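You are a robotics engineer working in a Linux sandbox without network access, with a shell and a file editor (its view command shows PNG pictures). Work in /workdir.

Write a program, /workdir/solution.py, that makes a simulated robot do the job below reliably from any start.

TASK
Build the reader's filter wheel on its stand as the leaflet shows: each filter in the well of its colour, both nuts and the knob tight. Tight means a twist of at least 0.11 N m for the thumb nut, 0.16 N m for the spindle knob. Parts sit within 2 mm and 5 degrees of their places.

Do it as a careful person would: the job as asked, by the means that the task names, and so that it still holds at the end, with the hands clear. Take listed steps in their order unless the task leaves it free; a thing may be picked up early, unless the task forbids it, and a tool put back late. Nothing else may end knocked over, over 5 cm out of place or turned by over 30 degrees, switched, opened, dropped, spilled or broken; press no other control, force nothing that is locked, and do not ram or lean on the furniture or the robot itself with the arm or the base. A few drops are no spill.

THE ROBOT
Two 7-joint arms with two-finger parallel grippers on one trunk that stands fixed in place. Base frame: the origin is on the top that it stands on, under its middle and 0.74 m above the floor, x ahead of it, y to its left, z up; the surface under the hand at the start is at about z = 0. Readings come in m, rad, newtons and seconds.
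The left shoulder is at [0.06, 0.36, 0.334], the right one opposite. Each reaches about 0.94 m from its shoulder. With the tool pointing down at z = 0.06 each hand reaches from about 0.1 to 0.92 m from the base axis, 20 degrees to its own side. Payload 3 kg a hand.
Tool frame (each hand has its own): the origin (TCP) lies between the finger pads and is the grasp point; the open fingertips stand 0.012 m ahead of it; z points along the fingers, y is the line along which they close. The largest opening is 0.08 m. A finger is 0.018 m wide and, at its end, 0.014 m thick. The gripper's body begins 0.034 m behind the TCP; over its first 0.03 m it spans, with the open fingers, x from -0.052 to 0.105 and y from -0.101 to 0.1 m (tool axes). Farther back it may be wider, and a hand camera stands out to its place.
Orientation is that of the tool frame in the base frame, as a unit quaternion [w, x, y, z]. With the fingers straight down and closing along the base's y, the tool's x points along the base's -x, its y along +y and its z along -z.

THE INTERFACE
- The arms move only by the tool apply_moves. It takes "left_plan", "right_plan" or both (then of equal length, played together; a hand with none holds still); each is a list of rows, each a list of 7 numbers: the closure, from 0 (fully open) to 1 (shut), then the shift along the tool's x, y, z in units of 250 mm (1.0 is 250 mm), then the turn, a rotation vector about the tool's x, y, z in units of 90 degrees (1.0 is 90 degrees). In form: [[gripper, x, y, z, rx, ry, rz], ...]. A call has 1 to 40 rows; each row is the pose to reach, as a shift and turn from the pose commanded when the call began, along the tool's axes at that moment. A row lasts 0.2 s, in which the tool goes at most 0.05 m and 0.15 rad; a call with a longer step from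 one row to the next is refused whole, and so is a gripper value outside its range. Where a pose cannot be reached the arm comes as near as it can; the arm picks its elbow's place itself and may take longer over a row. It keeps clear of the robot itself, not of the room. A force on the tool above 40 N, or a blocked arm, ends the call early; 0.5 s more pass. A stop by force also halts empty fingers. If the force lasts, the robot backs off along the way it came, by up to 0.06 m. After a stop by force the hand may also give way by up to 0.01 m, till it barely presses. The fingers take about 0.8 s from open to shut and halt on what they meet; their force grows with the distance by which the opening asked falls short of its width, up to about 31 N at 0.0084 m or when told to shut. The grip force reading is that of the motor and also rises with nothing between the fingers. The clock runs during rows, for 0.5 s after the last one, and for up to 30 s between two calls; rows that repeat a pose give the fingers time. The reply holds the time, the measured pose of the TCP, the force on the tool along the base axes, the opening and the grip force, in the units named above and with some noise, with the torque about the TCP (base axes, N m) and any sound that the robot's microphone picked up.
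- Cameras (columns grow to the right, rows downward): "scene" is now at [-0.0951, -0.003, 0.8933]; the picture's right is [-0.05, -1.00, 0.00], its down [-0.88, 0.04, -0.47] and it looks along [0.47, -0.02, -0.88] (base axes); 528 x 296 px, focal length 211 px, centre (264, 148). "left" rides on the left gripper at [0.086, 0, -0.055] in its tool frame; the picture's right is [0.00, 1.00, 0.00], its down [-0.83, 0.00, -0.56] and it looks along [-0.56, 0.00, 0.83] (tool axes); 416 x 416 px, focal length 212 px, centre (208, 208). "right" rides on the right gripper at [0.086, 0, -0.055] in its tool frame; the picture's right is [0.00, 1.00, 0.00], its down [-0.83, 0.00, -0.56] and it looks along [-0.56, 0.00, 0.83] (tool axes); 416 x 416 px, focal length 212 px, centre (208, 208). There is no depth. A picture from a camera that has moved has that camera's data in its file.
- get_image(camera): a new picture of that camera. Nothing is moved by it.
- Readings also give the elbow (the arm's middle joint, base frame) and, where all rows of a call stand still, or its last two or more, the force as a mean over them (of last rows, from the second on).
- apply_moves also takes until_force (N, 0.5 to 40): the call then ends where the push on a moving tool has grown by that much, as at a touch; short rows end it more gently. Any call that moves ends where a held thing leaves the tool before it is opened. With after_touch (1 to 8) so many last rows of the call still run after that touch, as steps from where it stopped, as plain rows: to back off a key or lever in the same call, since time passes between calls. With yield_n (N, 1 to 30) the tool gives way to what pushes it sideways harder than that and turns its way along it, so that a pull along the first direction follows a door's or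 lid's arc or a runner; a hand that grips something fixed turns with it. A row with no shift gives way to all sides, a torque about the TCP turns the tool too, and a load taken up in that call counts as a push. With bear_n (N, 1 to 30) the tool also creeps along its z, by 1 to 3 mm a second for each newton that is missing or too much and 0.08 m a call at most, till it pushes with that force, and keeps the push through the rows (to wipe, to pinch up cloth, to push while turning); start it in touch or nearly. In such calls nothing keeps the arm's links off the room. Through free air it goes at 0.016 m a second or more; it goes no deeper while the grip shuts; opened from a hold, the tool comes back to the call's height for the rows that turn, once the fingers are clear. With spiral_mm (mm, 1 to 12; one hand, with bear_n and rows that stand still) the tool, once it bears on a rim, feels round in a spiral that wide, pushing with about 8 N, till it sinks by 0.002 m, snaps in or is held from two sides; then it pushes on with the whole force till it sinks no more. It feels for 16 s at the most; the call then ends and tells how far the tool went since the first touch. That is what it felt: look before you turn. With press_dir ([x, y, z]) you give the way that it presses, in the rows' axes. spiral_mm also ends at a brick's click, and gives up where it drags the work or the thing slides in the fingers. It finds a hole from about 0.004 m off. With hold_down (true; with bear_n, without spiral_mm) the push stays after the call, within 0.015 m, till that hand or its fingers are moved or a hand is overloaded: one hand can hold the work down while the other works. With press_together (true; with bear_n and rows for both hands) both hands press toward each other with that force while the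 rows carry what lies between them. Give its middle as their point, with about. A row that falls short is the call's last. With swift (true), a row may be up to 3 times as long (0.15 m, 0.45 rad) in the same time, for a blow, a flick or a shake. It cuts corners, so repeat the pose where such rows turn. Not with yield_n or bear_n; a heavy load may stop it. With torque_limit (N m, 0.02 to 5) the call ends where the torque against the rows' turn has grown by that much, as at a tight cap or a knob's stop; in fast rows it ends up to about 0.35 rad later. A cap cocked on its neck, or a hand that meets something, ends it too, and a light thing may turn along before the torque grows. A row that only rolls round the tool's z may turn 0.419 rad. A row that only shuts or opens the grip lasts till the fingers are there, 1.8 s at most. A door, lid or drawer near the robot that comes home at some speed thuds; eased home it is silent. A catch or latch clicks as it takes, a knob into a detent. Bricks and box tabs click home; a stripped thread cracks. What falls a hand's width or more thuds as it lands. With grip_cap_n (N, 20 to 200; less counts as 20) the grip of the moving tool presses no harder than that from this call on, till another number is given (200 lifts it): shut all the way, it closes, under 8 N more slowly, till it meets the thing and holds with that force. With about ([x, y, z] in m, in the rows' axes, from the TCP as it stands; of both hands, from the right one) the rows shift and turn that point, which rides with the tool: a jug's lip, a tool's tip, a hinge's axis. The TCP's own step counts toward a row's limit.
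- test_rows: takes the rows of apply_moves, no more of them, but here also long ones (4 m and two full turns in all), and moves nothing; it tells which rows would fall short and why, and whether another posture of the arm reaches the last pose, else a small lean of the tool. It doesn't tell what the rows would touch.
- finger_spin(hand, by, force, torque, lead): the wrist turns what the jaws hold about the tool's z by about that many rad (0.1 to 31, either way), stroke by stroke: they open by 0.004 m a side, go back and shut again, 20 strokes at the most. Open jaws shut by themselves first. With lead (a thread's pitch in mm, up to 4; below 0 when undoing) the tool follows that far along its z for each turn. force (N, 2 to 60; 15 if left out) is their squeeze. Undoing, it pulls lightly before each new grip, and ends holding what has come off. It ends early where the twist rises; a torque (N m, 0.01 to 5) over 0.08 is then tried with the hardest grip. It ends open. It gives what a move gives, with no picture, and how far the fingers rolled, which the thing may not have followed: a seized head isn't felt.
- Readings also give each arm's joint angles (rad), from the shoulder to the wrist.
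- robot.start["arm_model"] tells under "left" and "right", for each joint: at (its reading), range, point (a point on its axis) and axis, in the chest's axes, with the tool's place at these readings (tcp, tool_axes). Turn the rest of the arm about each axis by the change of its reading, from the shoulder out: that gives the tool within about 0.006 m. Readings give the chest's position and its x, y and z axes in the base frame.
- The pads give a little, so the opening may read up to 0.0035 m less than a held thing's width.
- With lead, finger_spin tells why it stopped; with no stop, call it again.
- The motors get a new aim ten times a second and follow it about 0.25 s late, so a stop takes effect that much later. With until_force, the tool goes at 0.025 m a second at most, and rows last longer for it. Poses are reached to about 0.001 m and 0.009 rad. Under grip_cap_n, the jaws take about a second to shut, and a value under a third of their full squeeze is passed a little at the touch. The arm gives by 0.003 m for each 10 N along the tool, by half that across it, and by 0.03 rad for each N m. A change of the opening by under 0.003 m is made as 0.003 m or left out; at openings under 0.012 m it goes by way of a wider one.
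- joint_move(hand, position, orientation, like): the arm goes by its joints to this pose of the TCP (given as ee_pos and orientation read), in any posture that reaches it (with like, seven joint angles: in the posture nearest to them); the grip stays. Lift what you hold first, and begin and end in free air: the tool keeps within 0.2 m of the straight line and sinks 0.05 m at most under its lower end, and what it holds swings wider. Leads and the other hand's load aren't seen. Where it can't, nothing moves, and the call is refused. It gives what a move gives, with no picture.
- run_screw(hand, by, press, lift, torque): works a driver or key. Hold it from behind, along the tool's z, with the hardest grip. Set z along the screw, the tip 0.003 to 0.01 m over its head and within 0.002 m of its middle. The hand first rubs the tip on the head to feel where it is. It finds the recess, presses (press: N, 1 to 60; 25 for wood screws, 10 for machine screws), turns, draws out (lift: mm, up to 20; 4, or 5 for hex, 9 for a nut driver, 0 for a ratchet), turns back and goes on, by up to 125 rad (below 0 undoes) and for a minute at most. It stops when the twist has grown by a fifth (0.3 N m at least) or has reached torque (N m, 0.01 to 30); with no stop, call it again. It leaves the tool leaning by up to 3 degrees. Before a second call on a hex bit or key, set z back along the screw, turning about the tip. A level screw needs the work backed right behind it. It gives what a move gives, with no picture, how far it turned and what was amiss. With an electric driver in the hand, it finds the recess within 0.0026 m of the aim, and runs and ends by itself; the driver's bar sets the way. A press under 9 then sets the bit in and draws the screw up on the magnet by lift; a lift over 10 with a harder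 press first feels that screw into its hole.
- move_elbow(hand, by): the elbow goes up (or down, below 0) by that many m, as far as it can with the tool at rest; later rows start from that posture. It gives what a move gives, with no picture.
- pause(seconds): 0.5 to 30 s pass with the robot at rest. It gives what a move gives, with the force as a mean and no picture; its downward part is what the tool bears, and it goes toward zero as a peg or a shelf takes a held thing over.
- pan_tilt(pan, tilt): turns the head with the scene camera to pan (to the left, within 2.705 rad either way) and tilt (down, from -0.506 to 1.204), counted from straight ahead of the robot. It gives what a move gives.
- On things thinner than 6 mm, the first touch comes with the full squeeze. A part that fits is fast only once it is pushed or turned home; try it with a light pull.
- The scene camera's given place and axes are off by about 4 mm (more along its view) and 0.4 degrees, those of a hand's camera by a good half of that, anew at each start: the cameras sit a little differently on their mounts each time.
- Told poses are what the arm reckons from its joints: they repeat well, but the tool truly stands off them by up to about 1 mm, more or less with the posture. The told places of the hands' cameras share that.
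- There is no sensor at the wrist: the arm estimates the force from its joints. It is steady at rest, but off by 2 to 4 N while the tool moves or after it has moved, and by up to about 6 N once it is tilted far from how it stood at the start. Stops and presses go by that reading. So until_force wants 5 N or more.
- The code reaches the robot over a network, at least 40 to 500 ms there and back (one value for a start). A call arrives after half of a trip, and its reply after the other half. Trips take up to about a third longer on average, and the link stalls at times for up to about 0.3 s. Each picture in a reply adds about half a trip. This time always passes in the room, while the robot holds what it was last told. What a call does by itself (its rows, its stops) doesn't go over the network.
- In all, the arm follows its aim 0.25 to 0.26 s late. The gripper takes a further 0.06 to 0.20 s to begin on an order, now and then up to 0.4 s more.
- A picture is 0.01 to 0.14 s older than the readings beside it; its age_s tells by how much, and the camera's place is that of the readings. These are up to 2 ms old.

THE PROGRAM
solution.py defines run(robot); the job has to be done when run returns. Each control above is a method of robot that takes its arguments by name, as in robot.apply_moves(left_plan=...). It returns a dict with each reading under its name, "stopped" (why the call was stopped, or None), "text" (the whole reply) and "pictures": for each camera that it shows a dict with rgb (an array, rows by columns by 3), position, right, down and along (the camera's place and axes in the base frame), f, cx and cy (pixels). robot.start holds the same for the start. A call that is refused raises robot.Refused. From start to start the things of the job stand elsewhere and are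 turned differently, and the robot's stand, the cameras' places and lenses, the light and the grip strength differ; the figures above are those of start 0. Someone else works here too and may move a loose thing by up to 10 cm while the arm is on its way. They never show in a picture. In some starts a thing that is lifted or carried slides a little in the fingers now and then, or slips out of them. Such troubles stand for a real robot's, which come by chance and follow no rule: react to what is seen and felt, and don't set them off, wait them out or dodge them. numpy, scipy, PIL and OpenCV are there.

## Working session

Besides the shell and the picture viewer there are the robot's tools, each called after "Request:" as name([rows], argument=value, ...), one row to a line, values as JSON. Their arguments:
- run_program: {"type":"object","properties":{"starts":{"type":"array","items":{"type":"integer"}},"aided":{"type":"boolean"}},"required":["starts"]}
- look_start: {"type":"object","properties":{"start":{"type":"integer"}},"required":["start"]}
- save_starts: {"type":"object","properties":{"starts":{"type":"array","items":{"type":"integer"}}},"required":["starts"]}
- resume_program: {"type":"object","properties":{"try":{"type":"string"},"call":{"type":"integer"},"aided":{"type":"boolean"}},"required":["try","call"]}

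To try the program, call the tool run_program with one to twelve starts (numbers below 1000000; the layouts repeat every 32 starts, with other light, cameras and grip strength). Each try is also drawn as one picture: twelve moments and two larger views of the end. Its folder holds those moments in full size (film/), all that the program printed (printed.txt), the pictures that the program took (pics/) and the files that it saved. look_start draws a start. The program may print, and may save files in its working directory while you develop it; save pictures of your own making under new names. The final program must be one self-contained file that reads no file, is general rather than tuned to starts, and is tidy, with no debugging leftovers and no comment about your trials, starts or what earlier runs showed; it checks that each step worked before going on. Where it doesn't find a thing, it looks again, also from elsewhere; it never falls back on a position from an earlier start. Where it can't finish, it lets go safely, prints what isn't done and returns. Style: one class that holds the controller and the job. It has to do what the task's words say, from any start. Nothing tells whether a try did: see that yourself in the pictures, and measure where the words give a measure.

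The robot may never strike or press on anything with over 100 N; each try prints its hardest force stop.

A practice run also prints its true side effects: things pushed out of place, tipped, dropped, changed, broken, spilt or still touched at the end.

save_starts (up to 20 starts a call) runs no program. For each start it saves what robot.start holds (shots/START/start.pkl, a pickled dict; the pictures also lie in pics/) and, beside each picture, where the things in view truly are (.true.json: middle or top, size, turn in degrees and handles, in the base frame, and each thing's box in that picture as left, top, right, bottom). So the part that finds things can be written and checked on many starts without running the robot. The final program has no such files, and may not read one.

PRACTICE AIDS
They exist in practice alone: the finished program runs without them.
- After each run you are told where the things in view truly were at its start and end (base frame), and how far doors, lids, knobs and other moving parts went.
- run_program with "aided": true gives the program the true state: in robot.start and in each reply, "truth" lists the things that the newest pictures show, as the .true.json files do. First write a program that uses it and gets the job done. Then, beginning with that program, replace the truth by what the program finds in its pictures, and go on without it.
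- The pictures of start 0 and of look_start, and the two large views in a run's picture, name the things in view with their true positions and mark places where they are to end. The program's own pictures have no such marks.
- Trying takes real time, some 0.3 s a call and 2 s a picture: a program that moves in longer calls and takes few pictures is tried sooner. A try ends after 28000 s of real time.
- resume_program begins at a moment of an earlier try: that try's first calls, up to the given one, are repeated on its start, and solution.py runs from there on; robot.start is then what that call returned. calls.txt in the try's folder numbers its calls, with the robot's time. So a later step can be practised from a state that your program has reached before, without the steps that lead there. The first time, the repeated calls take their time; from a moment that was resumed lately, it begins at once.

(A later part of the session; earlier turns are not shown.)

```bash
cd /workdir && ls && ls src dev runs | head -100 && wc -l src/* && cat src/a_head.py
```

```text
dev
pics
runs
shots
solution.py
src
start0
tl.py
v
dev:
base.py
col.pkl
dbg.py
ik.py
kin.py
lg.sh
m1.py
m2.py
m3.py
m4.py
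meas.py
mk.py
off.py
off2.py
p10.py
p11.py
p6.py
p7.py
p8.py
p9.py
probe_common.py
q1.py
rec.pkl
s.pkl
t1.py
t2.py
t3.py
t4.py
t5.py
t6.py
t7.py
u1.py
u2.py
u3.py
u4.py
w.pkl
w1.py
w2.py
w3.py
w4.py
w5.py

runs:
002_start1
003_start0
004_start0
005_start0
006_start0
007_start0
008_start0
009_start0
010_start0
011_start0
012_start1
012_start11
012_start13
012_start14
012_start2
012_start3
012_start4
012_start5
012_start6
012_start7
012_start8
012_start9
013_start0
014_start0
015_start0
015_start13
015_start3
015_start7
016_start0
016_start13
016_start3
016_start7
017_start14
017_start4
017_start5
017_start6

src:
a_head.py
b_arm.py
c_vision.py
d_find.py
e_job.py
  279 src/a_head.py
  223 src/b_arm.py
  143 src/c_vision.py
  171 src/d_find.py
  278 src/e_job.py
 1094 total
"""Build the plate reader's filter wheel on its stand, in the order of the leaflet.

Lengths are in mm and angles in rad; poses are 4 x 4 matrices in the base frame.
Things are found by matching the edges of their known shapes in the pictures.
"""
from collections import namedtuple
from types import SimpleNamespace

import cv2
import numpy as np
from scipy.sparse.csgraph import dijkstra
from scipy.spatial.transform import Rotation

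inv, norm = np.linalg.inv, np.linalg.norm


class Setback(Exception):
    """The step at hand has to be begun again."""


class Failure(Exception):
    """The job cannot go on."""


# -------------------------------------------------------------------- geometry

def turn(axis, angle):
    """Rotation matrices about the x (0), y (1) or z (2) axis."""
    angle = np.asarray(angle, float)
    i, j = (axis + 1) % 3, (axis + 2) % 3
    out = np.zeros(angle.shape + (3, 3))
    out[..., axis, axis] = 1
    out[..., i, i] = out[..., j, j] = np.cos(angle)
    out[..., j, i], out[..., i, j] = np.sin(angle), -np.sin(angle)
    return out


def frame(x=0.0, y=0.0, z=0.0, yaw=0.0, axes=None):
    pose = np.eye(4)
    pose[:3, :3] = turn(2, yaw) if axes is None else axes
    pose[:3, 3] = x, y, z
    return pose


def pointing_down(x, y, z, yaw=0.0, lean=0.0):
    """A tool pose with the fingers down, leaning about the line along which they close."""
    return frame(x, y, z, axes=turn(2, yaw) @ turn(1, np.pi + lean))


def drawn_back(tool, height):
    """The tool's pose after it has gone back along its fingers to this height."""
    return tool @ frame(z=(height - tool[2, 3]) / tool[2, 2])


def carry(pose, points):
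    return np.asarray(points) @ pose[:3, :3].T + pose[:3, 3]


def yaw_of(pose):
    return np.arctan2(-pose[0, 1], pose[1, 1])


def wrap(angle, period=2 * np.pi):
    return (angle + period / 2) % period - period / 2


def polar(radius, angle):
    return radius * np.cos(angle), radius * np.sin(angle)


def circle(radius, z, count):
    return np.stack([*polar(radius, np.arange(count) * 2 * np.pi / count), np.full(count, z)], 1)


def gap(a, b):
    """Distance between two poses as seen from above."""
    return norm(a[:2, 3] - b[:2, 3])


def difference(a, b):
    """The shift and the rotation vector that lead from pose a to pose b, in a's axes."""
    change = inv(a) @ b
    return np.r_[change[:3, 3], Rotation.from_matrix(change[:3, :3]).as_rotvec()]


def square(half_x, half_y, z):
    corners = [(half_x, half_y, z), (-half_x, half_y, z), (-half_x, -half_y, z), (half_x, -half_y, z)]
    return [(*corners[k - 1], *corners[k]) for k in range(4)]


def block(pose, half_x, half_y, bottom, top, r=0):
    """An obstacle: a box in the pose's axes, grown sideways by r."""
    return inv(pose @ frame(z=(bottom + top) / 2)), np.array([half_x, half_y, (top - bottom) / 2]), r


def posts(solids):
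    return [block(frame(x, y), 0, 0, bottom, top, r) for x, y, r, bottom, top in solids]


def clearance(balls, blocks):
    """The least distance from the blocks for each set of balls (x, y, z, r)."""
    least = np.full(balls.shape[:-2], np.inf)
    for inverse, half, r in blocks:
        out = np.maximum(abs(carry(inverse, balls[..., :3])) - half, 0)
        side = np.maximum(np.hypot(out[..., 0], out[..., 1]) - r, 0)
        least = np.minimum(least, (np.hypot(side, out[..., 2]) - balls[..., 3]).min(-1))
    return least


def placed_balls(poses, balls):
    centres = balls[:, :3] @ poses[:, :3, :3].transpose(0, 2, 1) + poses[:, None, :3, 3]
    return np.dstack([centres, np.tile(balls[:, 3], (len(poses), 1))])


# -------------------------------------------------------------------- the robot

SIDES = {"left": 1, "right": -1}
OTHER = {"left": "right", "right": "left"}
SHOULDERS = {hand: np.array([60, 360 * side, 334.2]) for hand, side in SIDES.items()}
SIGNS = {"left": np.array([-1, 1, -1, 1, -1, 1, -1]), "right": np.ones(7)}
# The ranges of the joints; the forearm is kept from turning over.
LOWEST = np.array([-2.862, -1.728, -2.862, 0.105, -1.9, -0.576, -3.648])
HIGHEST = np.array([2.862, 1.728, 2.862, 3.037, 1.9, 3.124, 2.077])
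UPPER_ARM, FOREARM, WRIST = np.array([(82.5, 0, 316), (-82.5, 0, 384), (-88, 0, 207)])
PARKED = {hand: pointing_down(440, 370 * side, 370) for hand, side in SIDES.items()}
# The foot, bracket and pole of the head's mast, and the bases of the arms.
TRUNK = [block(frame(-5), 0, 0, 0, 62, 51), block(frame(-15), 82, 25, 83, 107, 3), block(frame(-50), 40, 0, 0, 1000, 22)]
for side in SIDES.values():
    TRUNK += posts([(60, 360 * side, r, 0, top) for r, top in ((73, 40), (65, 90), (59, 400))])
    TRUNK += [block(frame(-15, 360 * side), 70, y, 0, top, 8) for y, top in ((89, 15), (69, 90), (45, 140))]

# What the hand's camera sees of each finger: outlines of (distance outward from the pad, z).
FINGER_SEEN = (((-1, 13), (15, 13), (-1, -9), (17, -9)), ((3, -8), (17, -4), (17, -30), (40, -30)))
MOUNT_LEEWAY = (2.5, 2.5, 3.5, 0.005, 0.005, 0.005)

# A way to reach a tool pose. Its cost grows as the arm gets twisted and comes near to its limits or to things.
Way = namedtuple("Way", "cost hand tool joints")
EASY, AWKWARD = 4, 7
YAWS = np.arange(24) * np.pi / 12


def hand_balls(opening):
    """Balls (x, y, z, r) in the tool's frame that cover the fingers, the palm, the camera and the flange."""
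    fingers = [(x, side * (opening / 2 + y), z, 4) for x in (-5, 5) for side in (1, -1)
               for y, z in ((4, 8), (10, 8), (10, -4), (16, -13), (22, -22), (22, -31))]
    palm = [(x, y, -40, 6) for x in (-15, 15) for y in np.linspace(-97, 97, 23)]
    palm += [(0, y, z, r) for y in np.linspace(-80, 80, 9) for z, r in ((-55, 21), (-85, 27))]
    camera = [(x, side * 7, z, r) for side in (1, -1)
              for x, z, r in ((90, -66, 16), (55, -82, 6), (-40, -56, 13), (-40, -72, 13))]
    flange = [(0, 0, -140, 47), (0, 0, -200, 50), (20, -72, -132, 26), (-20, -72, -132, 26)]
    return np.array(fingers + palm + camera + flange)


def forward(hand, joints):
    """For each row of joint angles the tool's pose, and balls that cover the arm's links (the shoulder's two first)."""
    q = (np.atleast_2d(joints) * SIGNS[hand]).T
    upper = turn(2, q[0]) @ turn(1, q[1]) @ turn(2, q[2])
    fore = upper @ turn(1, q[3])
    twisted = fore @ turn(2, q[4])
    last = twisted @ turn(1, q[5])
    elbow = SHOULDERS[hand] + upper @ UPPER_ARM
    wrist = elbow + fore @ FOREARM
    tools = np.tile(np.eye(4), (q.shape[1], 1, 1))
    tools[:, :3, :3], tools[:, :3, 3] = last @ turn(2, q[6]), wrist + last @ WRIST
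    balls = [(SHOULDERS[hand] + turn(2, q[0]) @ (0, y, 0), 62) for y in (70, -70)]
    balls += [(elbow + upper @ (-82.5, 0, -80), 60), (wrist, 55)]
    balls += [(elbow + upper @ (0, y, 0), 60) for y in (50, -50)]
    balls += [(wrist - fore @ (0, 0, z), 58) for z in (110, 200, 290)]
    balls += [(wrist + twisted @ (0, y, z), 48) for y in (72, -72) for z in (0, -80)]
    return tools, np.stack([np.c_[centre, np.full(len(centre), r)] for centre, r in balls], 1)


def inverse(hand, tool):
    """Joint angles for the tool's pose, a row for each way that the wrist may stand; NaN where there are none."""
    swings, branches = np.tile(np.arange(-31, 32) * 0.1, 2), np.repeat([1, -1], 63)
    outward = tool[:3, 3] - SHOULDERS[hand]
    q7 = np.arctan2(outward[1], outward[0]) - yaw_of(tool) + swings
    last = tool[:3, :3] @ turn(2, -q7)
    reach = np.einsum("nji,nj->ni", last, outward - last @ WRIST)
    a, b = norm(UPPER_ARM), norm(FOREARM)
    with np.errstate(invalid="ignore"):
        q4 = (np.arccos(((reach ** 2).sum(1) - a * a - b * b) / (2 * a * b))
              + np.arcsin(UPPER_ARM[0] / a) - np.arcsin(FOREARM[0] / b))
        span = turn(1, -q4) @ UPPER_ARM + FOREARM
        q6 = np.arctan2(-reach[:, 0], reach[:, 2]) + branches * np.arccos(span[:, 2] / norm(reach[:, ::2], axis=1))
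        bent = np.einsum("nij,nj->ni", turn(1, q6), reach)
        q5 = np.arctan2(0, span[:, 0]) - np.arctan2(bent[:, 1], bent[:, 0])
        upper = last @ turn(1, -q6) @ turn(2, -q5) @ turn(1, -q4)
        sign = np.where(upper[:, 2, 0] < 0, 1, -1)
        joints = np.stack([np.arctan2(sign * upper[:, 1, 2], sign * upper[:, 0, 2]), sign * np.arccos(upper[:, 2, 2]),
                           np.arctan2(sign * upper[:, 2, 1], -sign * upper[:, 2, 0]), q4, q5, q6, q7], 1)
        middle = (LOWEST + HIGHEST) / 2
        return middle + wrap(joints * SIGNS[hand] - middle)


def twist(joints):
    """How far a posture is from the plain one, with the elbow up and the whole arm in one plane."""
    q2, q3, q5 = joints[..., 1], joints[..., 2], joints[..., 4]
    return 3 * abs(np.sin(q2) * np.sin(q3)) + 0.3 * abs(q3) + abs(q5)


def slack(joints):
    """How far the nearest joint is from the end of its range."""
    return np.nan_to_num(np.minimum(joints - LOWEST, HIGHEST - joints).min(-1))


# -------------------------------------------------------------------- the work

# A shape has upright cylinders (x, y, r, bottom, top), level circles (x, y, r, z) and lines (from, to).
# Screens are cylinders that only hide it.
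Shape = namedtuple("Shape", "solids rings lines screens", defaults=([], [], [], []))

# The wheel's x axis runs through its index hole, and the stand's through its red pin.
HUES = {"red": 1, "orange": 22, "yellow": 53, "green": 131, "teal": 182, "blue": 225, "violet": 263}
WELLS = {colour: frame(yaw=np.radians(22.5 + 45 * k)) @ frame(52) for k, colour in enumerate([*HUES, "white"])}
STUDS = ((0, 63), (0, -63))
SPINDLE = [(0, 0, 5, 28, 74.5), (0, 0, 3, 74.5, 87)]
STUD_HOLES = Shape(rings=[(*at, 2.9, 2) for at in STUDS])
SHAPES = {
    "stand": Shape([(0, 0, 38, 8, 28), (31, 0, 2.4, 28, 39.5)] + SPINDLE,
                   [(x, y, 4, 9.5) for x in (-76, 76) for y in (-76, 76)], square(85, 85, 7.5)),
    "tray": Shape(lines=square(50, 95, 6)),
    "leaflet": Shape(lines=[(0, -210, 2, 0, 210, 2), (0, -210, 2, 88, -210, 178), (0, 210, 2, 88, 210, 178)]),
    "wheel": Shape([(0, 0, 72, 0, 8), (0, 0, 18, 8, 33)] + [(*at, 2.5, 8, 31) for at in STUDS],
                   [(*at[:2, 3], 16.7, 8) for at in WELLS.values()] + [(0, 0, 5.15, 34), (31, 0, 2.85, 8)]),
    "plate": Shape([(0, 0, 72, 0, 3), (0, 0, 23.7, 3, 15.2)],
                   [(*at[:2, 3], 9.2, 2) for at in WELLS.values()] + STUD_HOLES.rings + [(0, 0, 18.6, 15.2)]),
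    "filter": Shape([(0, 0, 12.4, 1, 14)], [(0, 0, 9.6, 14.2)]),
    "nut": Shape([(0, 0, 10, 3.8, 14.3)], [(0, 0, 2.9, 14.3)]),
    "pulley": Shape([(0, 0, 21.2, 0, 14)], [(0, 0, 5.6, 14)]),
    "knob": Shape([(0, 0, 15.6, 5.5, 16.5)], [(0, 0, 13, 19)]),
}

# radius and top: its size. grip and width: the TCP's height over its underside, and its width there.
# entry: the height of its underside where it first meets the assembly. ways: in how many turns it fits.
# pitch and torque: its thread, and the least twist (N m) at which it counts as tight.
Part = namedtuple("Part", "radius top grip width entry ways pitch torque", defaults=(24, 0, 0))
PARTS = {
    "wheel": Part(72, 34, 30, 36, 88, 1),
    "plate": Part(72, 15, 17.5, 48, 63, 2),
    "filter": Part(12.5, 14, 19.5, 25, 40),
    "nut": Part(10, 14, 16.5, 20, 61, pitch=0.8, torque=0.11),
    "pulley": Part(21.3, 14, 14.5, 43, 88),
    "knob": Part(16, 19, 17, 32, 88, pitch=1.0, torque=0.16),
}
DISCS = ("wheel", "plate")
THREAD_TURNS = 6

# The steps of the leaflet; a seat is the part's pose in the frame of the stand.
Step = namedtuple("Step", "name kind seat colour", defaults=(None,))
STEPS = [
    Step("wheel", "wheel", frame(z=28)),
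    *[Step(f"{colour} filter", "filter", frame(z=31) @ WELLS[colour], colour)
      for colour in ("teal", "blue", "violet", "white", "red", "orange", "yellow", "green")],
    Step("retaining plate", "plate", frame(z=45)),
    *[Step(f"thumb nut {k + 1}", "nut", frame(*at, 48)) for k, at in enumerate(STUDS)],
    Step("drive pulley", "pulley", frame(z=62)),
    Step("spindle knob", "knob", frame(z=76.5)),
]

TRAVEL_HEIGHT = 130
ATTEMPTS = 12
# Tool poses (x, y, z, yaw) from which a hand's camera sees the stand, relative to it.
STAND_VIEWS = ((0, 0, 160, -0.8), (40, -50, 140, 0.2), (-30, 0, 200, 1.2), (40, 50, 140, 2.4), (0, 0, 160, 3.6))
# Tool poses (x, y, yaw) from which the bench is seen at first, and those used where a part is missing.
FIRST_VIEWS = {"right": [(260, -30, np.pi), (420, -400, np.pi), (400, -380, 0), (380, -20, 0)],
               "left": [(420, 360, -np.pi), (420, 360, 0)]}
MORE_VIEWS = [(x, y, yaw) for x in (220, 420) for y in (-450, -200, 0, 200, 450) for yaw in (-1.6, 1.6)]


def moved(items, pose):
    """Cylinders or circles, set down at a level pose."""
    return [(*carry(pose, (x, y, 0))[:2], r, *np.add(heights, pose[2, 3])) for x, y, r, *heights in items]


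def colour_of(tint):
    if abs(tint) < 0.11:
        return "white"
    return min(HUES, key=lambda name: abs(wrap(np.angle(tint) - np.radians(HUES[name]))))
```

```bash
cd /workdir && cat src/b_arm.py
```

```text
class Builder:
    """The controller and the job."""

    def __init__(self, robot):
        self.robot = robot
        self.state = dict(robot.start)
        self.opening = {hand: 80 for hand in SIDES}
        self.hand = "right"     # the hand at work; the other one is parked
        self.held = None        # the part in it, with its pose in the tool's frame
        self.mounts = {camera: np.eye(4) for camera in ("scene", *SIDES)}
        self.balance = {}       # each hand camera's colour gains
        self.stands = {}        # the stand's pose as each hand sees it
        self.wheel_play = 0.0   # how far the wheel is turned against the stand
        self.room = [block(frame(700), 300, 700, 0, 280)]   # until the leaflet is found, all that it may fill
        self.floors = []        # low, flat things on which a part may lie
        self.loose = []         # the parts seen lying about
        self.done = []

    # ---------------------------------------------------------------- moves

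    def call(self, control, **arguments):
        reply = getattr(self.robot, control)(**arguments)
        self.state.update(reply)
        return reply

    def pose(self, hand):
        w, *xyz = self.state[f"{hand}_orientation"]
        return frame(*np.multiply(self.state[f"{hand}_ee_pos"], 1000), axes=Rotation.from_quat([*xyz, w]).as_matrix())

    def joints(self, hand):
        return np.array(self.state[f"{hand}_joint angles"])

    def width(self, hand):
        return 1000 * self.state[f"{hand}_grip_width"]

    def plan_of(self, changes, openings=None):
        """The rows for shifts and turns of the tool, as the robot takes them."""
        openings = np.full(len(changes), self.opening[self.hand]) if openings is None else np.array(openings)
        rows = np.c_[1 - openings / 80, changes[:, :3] / 250, changes[:, 3:] / (np.pi / 2)]
        return {f"{self.hand}_plan": rows.tolist()}

    def play(self, changes, openings=None, **options):
        """Run rows, and tell why they were stopped, if they were."""
        return self.call("apply_moves", **self.plan_of(changes, openings), **options)["stopped"]

    def move(self, goal):
        """Go in a straight line through free air, easing in at the end."""
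        whole = difference(self.pose(self.hand), goal)
        count = int(max(norm(whole[:3]) / 30, norm(whole[3:]) / 0.09)) + 1
        stopped = self.play(np.outer(np.sin(np.arange(1, count + 1) / count * np.pi / 2), whole))
        self.check_hold()
        if stopped:
            raise Setback(stopped)

    def feel(self, goal, stride=2.5):
        """Go slowly in a straight line, as far as the goal or the first touch."""
        whole = difference(self.pose(self.hand), goal)
        count = min(int(max(norm(whole[:3]) / stride, norm(whole[3:]) / 0.05)) + 1, 40)
        self.play(np.outer(np.arange(1, count + 1) / count, whole), until_force=15)
        self.check_hold()

    def rise(self, height=TRAVEL_HEIGHT):
        tool = self.pose(self.hand)
        if tool[2, 3] < height - 10:
            self.move(drawn_back(tool, height))

    def grip(self, opening):
        self.opening[self.hand] = opening
        self.play(np.zeros((2, 6)))

    def check_hold(self):
        if self.held and self.width(self.hand) < PARTS[self.held.kind].width - 5:
            self.held = None
            self.opening[self.hand] = 40
            raise Setback("it slipped out of the fingers")

    # ---------------------------------------------------------------- planning

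    def fitted(self, pose):
        """The shape of all that sits on the stand so far, set down at a pose."""
        return Shape(*[[item for step in self.done for item in moved(SHAPES[step.kind][k], pose @ step.seat)]
                       for k in (0, 1)])

    def fixtures(self):
        """The obstacles that stay where they are."""
        blocks = TRUNK + self.room + self.floors
        for stand in list(self.stands.values())[:1]:
            blocks += posts(moved(SHAPES["stand"].solids, stand) + self.fitted(stand).solids)
        return blocks

    def obstacles(self):
        return self.fixtures() + posts([s for t in self.loose for s in moved(SHAPES[t.kind].solids, t.pose)])

    @staticmethod
    def arm_blocks(hand, joints):
        tools, balls = forward(hand, joints)
        return posts([(x, y, r, z - r, z + r) for x, y, z, r in balls[0]]) + [block(tools[0], 0, 0, -250, 12, 108)]

    @staticmethod
    def nearest_posture(hand, tool, like=None):
        """The joint angles for a pose that are nearest to the given ones, or that leave the arm untwisted."""
        joints = inverse(hand, tool)
        cost = twist(joints) if like is None else norm(joints - like, axis=1)
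        cost = np.where(slack(joints) > 0.12, cost, np.inf)
        return joints[cost.argmin()] if np.isfinite(cost.min()) else None

    def rank(self, hand, tools, opening, height=TRAVEL_HEIGHT, dearest=99):
        """The ways for a hand to reach one of some tool poses from above, each with its posture at the height."""
        if not tools:
            return []
        lines = np.array([[drawn_back(tool, z) for z in np.linspace(tool[2, 3], height, 5)] for tool in tools])
        balls = placed_balls(lines.reshape(-1, 4, 4), hand_balls(opening)).reshape(len(tools), -1, 4)
        parked = self.arm_blocks(OTHER[hand], self.nearest_posture(OTHER[hand], PARKED[OTHER[hand]]))
        room = clearance(balls, self.obstacles() + parked) * ((balls[..., 2] - balls[..., 3]).min(1) > 1)
        ways = []
        for line, free in zip(lines[room > 1.5], room[room > 1.5]):
            joints = np.stack([inverse(hand, line[0]), inverse(hand, line[-1])], 1)
            margin = slack(joints).min(1)
            fine = margin > 0.12
            if not fine.any():
                continue
            joints = joints[fine]
            links = forward(hand, joints.reshape(-1, 7))[1][:, 2:].reshape(len(joints), -1, 4)
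            elbow_room = np.minimum(clearance(links, TRUNK + self.room + parked), links[..., 2].min(1) - 80)
            lean = np.hypot(*line[0][:2, 2])
            cost = (twist(joints).max(1) + 20 * np.maximum(0.2 - margin[fine], 0)
                    + 0.06 * np.maximum(50 - elbow_room, 0) + 100 * (elbow_room < 8)
                    + 0.15 * abs(joints[:, 1] - self.joints(hand)).max(1) + 0.5 * (hand != self.hand)
                    + 0.1 * max(20 - free, 0) + 15 / min(free, 20) + 3 * (lean > 0.05) + 5 * lean)
            ways += [Way(cost[k], hand, line[0], joints[k, 1]) for k in cost.argsort()[:9:4] if cost[k] < dearest]
        return ways

    def go_over(self, choices, opening, height=TRAVEL_HEIGHT, dearest=99):
        """Bring a hand over the best of the tool poses listed for each. Returns that pose, or None if none can be had."""
        ways = [way for hand, tools in choices.items() for way in self.rank(hand, tools, opening, height, dearest)]
        ways.sort(key=lambda way: way.cost)
        for _, hand, tool, joints in ways[:3] + ways[3:63:6]:
            if hand != self.hand:
                self.park()
                self.hand = hand
            if self.travel(joints):
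                way_down = np.outer(np.linspace(0.2, 1, 5), difference(self.pose(hand), tool))
                if tool[2, 3] == height or "fall short" not in self.call("test_rows", **self.plan_of(way_down))["text"]:
                    return tool
        return None

    def sweep(self, joints):
        """For some postures of the arm at work: the tool's places, and how far it and its load are from all else."""
        hand = self.hand
        tools, links = forward(hand, joints)
        balls = hand_balls(self.width(hand))
        if self.held:
            rim = np.vstack([circle(PARTS[self.held.kind].radius * k - 8, 8, 16) for k in (1, 0.6)])
            balls = np.vstack([balls, np.c_[carry(self.held.grasp, rim), np.full(len(rim), 8)]])
        balls = np.hstack([links[:, 2:], placed_balls(tools, balls)])
        free = clearance(balls, self.fixtures() + self.arm_blocks(OTHER[hand], self.joints(OTHER[hand])))
        return tools[:, :3, 3], np.minimum(free, (balls[..., 2] - balls[..., 3]).min(1) - 35)

    def is_clear(self, start, end):
        """Whether the robot may take the direct way from one posture to the other, and touches nothing on it."""
        places, free = self.sweep(np.linspace(start, end, 8 + int(10 * abs(end - start).max())))
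        stray = norm(places[:, None] - np.linspace(places[0], places[-1], 20), axis=2).min(1)
        return (free.min() > min(20, 0.8 * free[0] - 1, 0.8 * free[-1] - 1) and stray.max() < 180
                and places[:, 2].min() > min(places[0, 2], places[-1, 2]) - 35)

    def route(self, goal):
        """The postures through which the arm gets to the goal; empty if no way is found."""
        hand, start = self.hand, self.joints(self.hand)
        if self.is_clear(start, goal):
            return [goal]
        stops = []
        for joints in (start, goal):
            tool = forward(hand, joints)[0][0]
            for shift in ((0, 0, 110), (90, 0, 0), (90, 0, 110), (0, 90 * SIDES[hand], 60), (-60, 0, 200)):
                stops.append(self.nearest_posture(hand, frame(*shift) @ tool, joints))
        dice = np.random.default_rng(0)
        stops = np.vstack([*(joints for joints in stops if joints is not None),
                           np.linspace(start, goal, 150) + dice.normal(0, 0.3, (150, 7))])
        places, free = self.sweep(stops)
        nodes = np.vstack([start, goal, stops[(slack(stops) > 0.12) & (free > 25) & (places[:, 2] < 450)][:45]])
        costs = abs(nodes[:, None] - nodes).max(2) + 1
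        known = set()
        while True:
            onward = dijkstra(costs, indices=1, return_predecessors=True)[1]
            if onward[0] < 0 or len(known) > 200:
                return []
            path = [0]
            while path[-1] != 1:
                path.append(onward[path[-1]])
            for a, b in zip(path, path[1:]):
                if (a, b) not in known:
                    known.add((a, b))
                    if not self.is_clear(nodes[a], nodes[b]):
                        costs[a, b] = costs[b, a] = np.inf
                        break
            else:
                return list(nodes[path[1:]])

    def travel(self, goal):
        """Go by the joints to a posture. Tells whether there was a way."""
        route = self.route(goal)
        for joints in route:
            tool = forward(self.hand, joints)[0][0]
            *xyz, w = Rotation.from_matrix(tool[:3, :3]).as_quat().tolist()
            try:
                reply = self.call("joint_move", hand=self.hand, position=(tool[:3, 3] / 1000).tolist(),
                                  orientation=[w, *xyz], like=joints.tolist())
            except self.robot.Refused:
                return False
            self.check_hold()
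            if reply["stopped"]:
                raise Setback(reply["stopped"])
        return bool(route)

    def park(self):
        self.rise()
        goal = self.nearest_posture(self.hand, PARKED[self.hand])
        if abs(goal - self.joints(self.hand)).max() > 0.1 and not self.travel(goal):
            self.rise(300)
            if not self.travel(goal):
                raise Failure(f"the {self.hand} arm finds no way to its resting place")
```

```bash
cd /workdir && cat src/c_vision.py src/d_find.py
```

```text
    # ---------------------------------------------------------------- pictures

    def look(self, camera):
        """Take a picture and work out its edge directions and the part that the hand leaves free."""
        raw = self.call("get_image", camera=camera)["pictures"][camera]
        rgb = np.asarray(raw["rgb"], np.float32)
        axes = np.stack([raw["right"], raw["down"], raw["along"]], 1)
        view = SimpleNamespace(camera=camera, rgb=rgb, f=raw["f"], centre=np.array([raw["cx"], raw["cy"]]) - 0.5,
                               told=frame(*np.array(raw["position"]) * 1000, axes=axes),
                               tone=cv2.GaussianBlur(np.sqrt(rgb + 8), (0, 0), 0.7))
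        view.free = np.zeros(rgb.shape[:2], np.float32)
        view.free[3:-3, 3:-3] = 1
        if camera in SIDES:
            view.tool, view.joints = self.pose(camera), {hand: self.joints(hand) for hand in SIDES}
            view.free[372:] = 0
            for side in (1, -1):
                for piece in FINGER_SEEN:
                    corners = [(x, side * (self.width(camera) / 2 + y), z) for x in (-11, 11) for y, z in piece]
                    hull = cv2.convexHull(self.project(view, carry(view.tool, corners)).round().astype(np.int32))
                    cv2.fillConvexPoly(view.free, hull, 0)
        view.field = self.edge_field(view.tone) * view.free[..., None]
        return view

    @staticmethod
    def edge_field(tone):
        """Per pixel the doubled direction of the colour gradient, of length 1 on a clear edge."""
        du, dv = cv2.Scharr(tone, -1, 1, 0), cv2.Scharr(tone, -1, 0, 1)
        uu, vv, uv = (du * du).sum(2), (dv * dv).sum(2), (du * dv).sum(2)
        energy = uu + vv
        return np.dstack([uu - vv, 2 * uv]) / (energy + 6 * np.median(energy[energy > 0]) + 2)[..., None]

    def camera(self, view):
        return view.told @ self.mounts[view.camera]

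    def project(self, view, points):
        local = carry(inv(self.camera(view)), points)
        return view.centre + view.f * local[..., :2] / np.maximum(local[..., 2:], 1)

    @staticmethod
    def sample(image, pixels):
        grid = np.clip(pixels, -9, 9999).astype(np.float32).reshape(len(pixels), -1, 2)
        return cv2.remap(image, grid, None, cv2.INTER_LINEAR).reshape(pixels.shape[:-1] + image.shape[2:])

    @staticmethod
    def outline(shape, eye):
        """The points of a shape's edges that are seen from the eye, and the edges' directions there."""
        points, along = [], []
        lines = list(shape.lines)
        rings = list(shape.rings)
        for x, y, r, bottom, top in shape.solids:
            rings += [(x, y, r, bottom), (x, y, r, top)]
            distance = np.hypot(eye[0] - x, eye[1] - y)
            if distance > 1.5 * r and top - bottom > 9:
                for side in (1, -1):
                    dx, dy = polar(r, np.arctan2(eye[1] - y, eye[0] - x) + side * np.arccos(r / distance))
                    lines.append((x + dx, y + dy, bottom, x + dx, y + dy, top))
        for x, y, r, z in rings:
            spokes = circle(1, 0, int(8 * np.sqrt(r)))
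            points.append((x, y, z) + r * spokes)
            along.append(spokes[:, [1, 0, 2]] * (-1, 1, 0))
        for line in np.array(lines, float):
            step = line[3:] - line[:3]
            count = int(2 * np.sqrt(norm(step)) - 4)
            points.append(line[:3] + np.linspace(0, 1, count + 2)[1:-1, None] * step)
            along.append(np.tile(step / norm(step), (count, 1)))
        points, along = np.vstack(points), np.vstack(along)
        sight = eye - points
        seen = np.ones(len(points), bool)
        for x, y, r, bottom, top in shape.solids + shape.screens:
            first = np.maximum(bottom - points[:, 2], 0) / sight[:, 2]
            last = (top - points[:, 2]) / sight[:, 2]
            offset = (x, y) - points[:, :2]
            nearest = np.clip((offset * sight[:, :2]).sum(1) / (sight[:, :2] ** 2).sum(1), first, last)
            seen &= (points[:, 2] > top - 2) | (norm(offset - nearest[:, None] * sight[:, :2], axis=1) > r - 0.05)
        return points[seen], along[seen]

    def edges_at(self, view, shape, pose):
        """A placed shape's seen edge points and, in the picture, their places and normals."""
        points, along = self.outline(shape, carry(inv(pose), self.camera(view)[:3, 3]))
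        pixels = self.project(view, carry(pose, points))
        along = self.project(view, carry(pose, points + 0.1 * along)) - pixels
        return carry(pose, points), pixels, along[:, ::-1] * (1, -1) / (norm(along, axis=1)[:, None] + 1e-9)

    def match(self, view, shape, pose, shifts=((0, 0, 0),), blur=0.0):
        """How well the picture shows the shape (0 to 1) at each of these shifts from the pose."""
        points, _, normal = self.edges_at(view, shape, pose)
        pixels = self.project(view, points + np.asarray(shifts, float)[:, None])
        field = cv2.GaussianBlur(view.field, (0, 0), blur) if blur else view.field
        wanted = np.stack([normal[:, 0] ** 2 - normal[:, 1] ** 2, 2 * normal[:, 0] * normal[:, 1]], 1)
        total = np.einsum("spk,pk->s", self.sample(field, pixels), wanted)
        return total / np.maximum(self.sample(view.free, pixels).sum(1), 0.6 * len(points))

    def search(self, views, shape, pose, reach, step, turns=(0,), blur=0.0):
        """The best match on a level grid round the pose, and its score."""
        steps = np.arange(-(reach // step), reach // step + 1) * step
        shifts = np.array([(x, y, 0) for x in steps for y in steps])
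        scores = np.array([np.mean([self.match(view, shape, pose @ frame(yaw=angle), shifts, blur)
                                    for view in views], 0) for angle in turns])
        k, s = np.unravel_index(scores.argmax(), scores.shape)
        return frame(*shifts[s]) @ pose @ frame(yaw=turns[k]), scores.max()

    def nearest_edges(self, view, pixels, normal, reach):
        """Distance along each normal to the best edge within reach (px), and whether there is one."""
        steps = np.arange(-reach - 1, reach + 1.01, 0.25)
        strips = pixels[:, None] + steps[:, None] * normal[:, None]
        tangent = normal[:, None, ::-1] * (1, -1)
        profile = sum(self.sample(view.tone, strips + k * tangent) for k in (-1, 0, 1)) / 3
        slope, steps = norm(profile[:, 4:] - profile[:, :-4], axis=2), steps[2:-2]
        before, peak, after = slope[:, :-2], slope[:, 1:-1], slope[:, 2:]
        worth = peak * (peak >= before) * (peak > after) * np.exp(-(steps[1:-1] / reach) ** 2)
        best = np.arange(len(pixels)), worth.argmax(1)
        bend = np.minimum(before - 2 * peak + after, -1e-6)[best]
        distance = steps[1:-1][best[1]] + 0.125 * (before - after)[best] / bend
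        place = pixels + distance[:, None] * normal
        return distance, (worth[best] > 0) & (norm(self.sample(view.field, place), axis=1) > 0.4)

    def fit(self, views, shape, pose, leeway, reach=3.0, calibrate=False):
        """Refine a pose on the pictures' edges, and with calibrate the camera's mount as well.

        leeway tells how far the pose may be off along and about the base's axes.
        """
        prior = 1 / np.square(np.r_[leeway, MOUNT_LEEWAY if calibrate else np.zeros(6)] + 1e-6)
        total = np.zeros(12)
        for span in np.geomspace(reach, 1.2, 8):
            lhs, rhs = np.diag(prior), -prior * total
            for view in views:
                points, pixels, normal = self.edges_at(view, shape, pose)
                distance, found = self.nearest_edges(view, pixels, normal, span)
                eye, axes = self.camera(view)[:3, 3], self.camera(view)[:3, :3]
                slant = ((pixels - view.centre) * normal).sum(1)
                pull = np.c_[view.f * normal, -slant] @ axes.T / ((points - eye) @ axes[:, 2])[:, None]
                rows = np.c_[pull, np.cross(points - pose[:3, 3], pull),
                             -pull @ axes, -np.cross(points - eye, pull) @ axes]
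                weight = found / (1 + (3 * distance / span) ** 2)
                lhs += rows.T @ (weight[:, None] * rows)
                rhs += rows.T @ (weight * distance)
            step = np.linalg.solve(lhs, rhs)
            total += step
            pose = frame(*pose[:3, 3] + step[:3], axes=Rotation.from_rotvec(step[3:6]).as_matrix() @ pose[:3, :3])
            if calibrate:
                self.mounts[views[0].camera] @= frame(*step[6:9], axes=Rotation.from_rotvec(step[9:]).as_matrix())
        return pose

    def colours_at(self, view, points):
        """The colours of those points that the picture shows."""
        pixels = self.project(view, points)[None]
        return self.sample(view.rgb, pixels)[self.sample(view.free, pixels) > 0.99] + 6

    def tint(self, view, points):
        """The hue and saturation at some points, as the angle and size of a complex number."""
        colours = self.colours_at(view, points)
        if len(colours) < len(points) / 3:
            return 0j
        colour = np.median(colours, 0) * self.balance[view.camera]
        return colour @ np.exp(2j * np.pi * np.arange(3) / 3) / colour.sum()

    def circles(self, view, radii, z, step):
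        """The places where the picture shows a level circle with one of these radii at this height."""
        eye = self.camera(view)[:3, 3]
        steps = np.arange(-1, 1, step / (1.6 * eye[2])) * 1.6 * eye[2]
        ground = np.stack(np.meshgrid(eye[0] + steps, eye[1] + steps, z, indexing="ij"), -1)[:, :, 0]
        pixels = self.project(view, ground)
        free = (self.sample(view.free, pixels) > 0.99).astype(np.float32)
        field = self.edge_field(self.sample(view.tone, pixels) * free[..., None]) * cv2.erode(free, None)[..., None]
        best = 0
        for r in radii:
            size = int(r / step) + 3
            v, u = np.mgrid[-size:size + 1, -size:size + 1]
            ring = np.exp(-(np.hypot(u, v) - r / step) ** 2)
            ring = ring / ring.sum() * np.exp(2j * np.arctan2(v, u))
            best = np.maximum(best, cv2.filter2D(field[..., 0], -1, ring.real) + cv2.filter2D(field[..., 1], -1, ring.imag))
        peaks = best == cv2.dilate(best, np.ones((int(2 * min(radii) / step) | 1,) * 2))
        return ground[peaks & (best > 0.22)][:, :2]

    # ---------------------------------------------------------------- finding things

    def key_marks(self, view, kind, pose):
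        """How well a disc's turn agrees with the colours of the wells, or with the holes for the studs."""
        if kind == "plate":
            return self.match(view, STUD_HOLES, pose)[0]
        return sum((self.tint(view, carry(pose @ WELLS[colour], circle(14.7, 8, 16)))
                    * np.exp(-1j * np.radians(hue))).real for colour, hue in HUES.items())

    def sight(self, view, kinds, guess, turn_known=False):
        """The part of one of these kinds that best fits the picture near a pose."""
        disc = kinds[0] in DISCS
        grid = (6, 2, np.radians(np.arange(-21, 22, 3)), 1.0) if disc else (6, 1)
        found = {kind: self.search([view], SHAPES[kind], guess, *grid) for kind in kinds}
        kind = max(kinds, key=lambda name: found[name][1])
        pose, tint, leeway = found[kind][0], 0j, (3, 3, 0, 0, 0, 0.05 * disc)
        pose = self.fit([view], SHAPES[kind], pose, leeway, reach=2.0)
        if disc and not turn_known:
            pose = max((pose @ frame(yaw=k * np.pi / 4) for k in range(8)), key=lambda p: self.key_marks(view, kind, p))
            pose = self.fit([view], SHAPES[kind], pose, leeway, reach=2.0)
        eye = carry(inv(pose), self.camera(view)[:3, 3])
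        if kind == "filter":
            wall = circle(12.5, 8, 48)
            wall = wall[wall[:, :2] @ eye[:2] > 7 * norm(eye[:2])]
            tint = max((self.tint(view, carry(pose, points)) for points in (circle(11, 14, 32), wall)), key=abs)
        score = self.match(view, SHAPES[kind], pose)[0]
        return SimpleNamespace(kind=kind, pose=pose, tint=tint, score=score, trust=score - norm(eye) / 1000)

    def forget(self, thing):
        """Take all that lies in a thing's place off the map, and return it."""
        apart = [gap(t.pose, thing.pose) > PARTS[thing.kind].radius + PARTS[t.kind].radius - 3 for t in self.loose]
        there = [t for t, stays in zip(self.loose, apart) if not stays]
        self.loose = [t for t, stays in zip(self.loose, apart) if stays]
        return there

    def note(self, thing):
        """Put a sighting on the map, unless a better one lies in its place."""
        rivals = self.forget(thing) + [thing]
        best = max(rivals, key=lambda t: t.trust + 0.4 * (t.kind in DISCS))
        best.tint = max((t.tint for t in rivals if t.kind == best.kind), key=abs)
        self.loose.append(best)

    def floor_at(self, x, y):
        """The height of what a part would lie on."""
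        probe = np.array([(x, y, 3, 0)])
        return max([0] + [2 * floor[1][2] for floor in self.floors if clearance(probe, [floor]) == 0])

    def scan(self, view):
        """Put all the parts that a picture shows on the map."""
        eye = self.camera(view)[:3, 3]
        for kinds, z, step in ((DISCS, 4, 3), ([kind for kind in PARTS if kind not in DISCS], 14, 1.25)):
            screens = self.fixtures() + self.arm_blocks(OTHER[view.camera], view.joints[OTHER[view.camera]])
            if kinds != DISCS:
                screens += posts([s for t in self.loose if t.kind in DISCS for s in moved(SHAPES[t.kind].solids, t.pose)])
            for x, y in self.circles(view, [PARTS[kind].radius for kind in kinds], z, step):
                floor = self.floor_at(x, y)
                x, y = (x, y) + (eye[:2] - (x, y)) * floor / (eye[2] - z)
                sight_line = np.c_[np.linspace((x, y, floor + 9), eye, 40), np.full(40, 4)]
                if x > -40 and clearance(sight_line, screens) > 0:
                    thing = self.sight(view, kinds, frame(x, y, floor))
                    if thing.score > 0.58:
                        self.note(thing)

    def look_from(self, hands, x, y, z, yaw):
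        """A picture from a pose of either of the hands, or None if it can't be reached."""
        if self.go_over({hand: [pointing_down(x, y, z, yaw)] for hand in hands}, 80, z) is not None:
            return self.look(self.hand)
        return None

    def calibrate(self, hand, guess):
        """Look at the stand from all sides: that tells its place, and how the hand's camera is mounted."""
        views = []
        for x, y, z, yaw in STAND_VIEWS:
            yaw *= -SIDES[hand]
            views.append(self.look_from([hand], *guess[:3, 3] + turn(2, yaw) @ (x, y, z), yaw))
        views, shape = [view for view in views if view], SHAPES["stand"]
        if len(views) < 3:
            raise Setback(f"the {hand} hand does not get over the stand")
        each = [self.fit([view], shape, self.search([view], shape, guess, 24, 2, (-0.03, 0, 0.03), 1.5)[0],
                         (5, 5, 5, 0, 0, 0.05), reach=5) for view in views]
        rows = np.vstack([np.c_[-self.camera(view)[:3, :3], np.eye(3)[:, :2]] for view in views])
        answer = np.linalg.lstsq(rows, np.concatenate([pose[:3, 3] for pose in each]), rcond=None)[0]
        self.mounts[hand] @= frame(*answer[:3])
        yaw = np.median([difference(guess, pose)[5] for pose in each]) + yaw_of(guess)
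        stand = self.fit(views, shape, frame(*answer[3:], 0, yaw), (5, 5, 0.3, 0, 0, 0.05), calibrate=True)
        if np.mean([self.match(view, shape, stand) for view in views]) < 0.45:
            self.mounts[hand] = np.eye(4)
            raise Setback("the stand is not where it seemed to be")
        bench = np.vstack([self.colours_at(view, carry(stand, circle(135, 0, 100))) for view in views])
        self.balance[hand] = (0.85, 1, 1.12) / np.median(bench / bench.mean(1, keepdims=True), 0)
        self.stands[hand] = stand
        return views

    def furnish(self, stand, leaflet, tray, doubt):
        """Set up the obstacles: the leaflet's slope, the walls and the next bench, the stand's base and the tray."""
        slope = leaflet @ frame(axes=turn(1, np.arctan2(88, 178))) @ frame(85)
        self.room = [block(slope, 85, 210, -100, 297 + doubt, doubt), block(stand @ frame(-900), 500, 2000, 0, 2000, 10),
                     block(stand @ frame(0, -1100), 2000, 500, 0, 2000, 10), block(stand @ frame(0, 1120), 2000, 500, 0, 180)]
        self.floors = [block(stand, 85, 85, 0, 8), block(tray, 50, 95, 0, 7)]

    def survey(self, pan):
        """Find the stand and its surroundings with the head's camera, then look at the bench with each hand."""
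        self.call("pan_tilt", pan=pan, tilt=1.12)
        scene = [self.look("scene")]
        stand, score = self.search(scene, SHAPES["stand"], frame(300, 0, 0, np.pi), 200, 5, blur=0.5)
        if score < 0.25:
            raise Setback("the stand is not in sight")
        x, y = stand[:2, 3]
        leaflet = self.search(scene, SHAPES["leaflet"], frame(x + 190, y), 130, 5, np.arange(-10, 11) * 0.03, 0.5)[0]
        tray = self.search(scene, SHAPES["tray"], frame(x, y - 200), 150, 5, (-0.1, 0, 0.1), 0.5)[0]
        self.furnish(stand, leaflet, tray, 20)
        views = []
        for hand, places in FIRST_VIEWS.items():
            views += self.calibrate(hand, stand)
            views += filter(None, [self.look_from([hand], x, y, 220, yaw) for x, y, yaw in places])
        leaflet = self.search(views, SHAPES["leaflet"], leaflet, 16, 2, np.arange(-2, 3) * 0.01, 1.5)[0]
        tray = self.search(views, SHAPES["tray"], tray, 16, 2, (-0.03, 0, 0.03), 1)[0]
        self.furnish(self.stands["right"], leaflet, tray, 5)
        for view in views:
            self.scan(view)

    def find(self, step):
        """The likeliest part on the map for a step. Where there is none, look round, nearby at first."""
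        x, y = self.pose(self.hand)[:2, 3]
        yaw = yaw_of(self.pose(self.hand))
        places = [(x, y, yaw + k * np.pi / 2) for k in (0, 2)]
        places += sorted(MORE_VIEWS + FIRST_VIEWS["left"] + FIRST_VIEWS["right"],
                         key=lambda place: np.hypot(place[0] - x, place[1] - y))
        while True:
            things = [t for t in self.loose if t.kind == step.kind]
            likely = [t for t in things if step.colour in (None, colour_of(t.tint))]
            if likely:
                return max(likely, key=lambda t: t.trust)
            if not places:
                raise Failure(f"the {step.name} is nowhere to be seen")
            x, y, yaw = places.pop(0)
            view = self.look_from(SIDES, x, y, 220, yaw)
            if view:
                self.scan(view)
```

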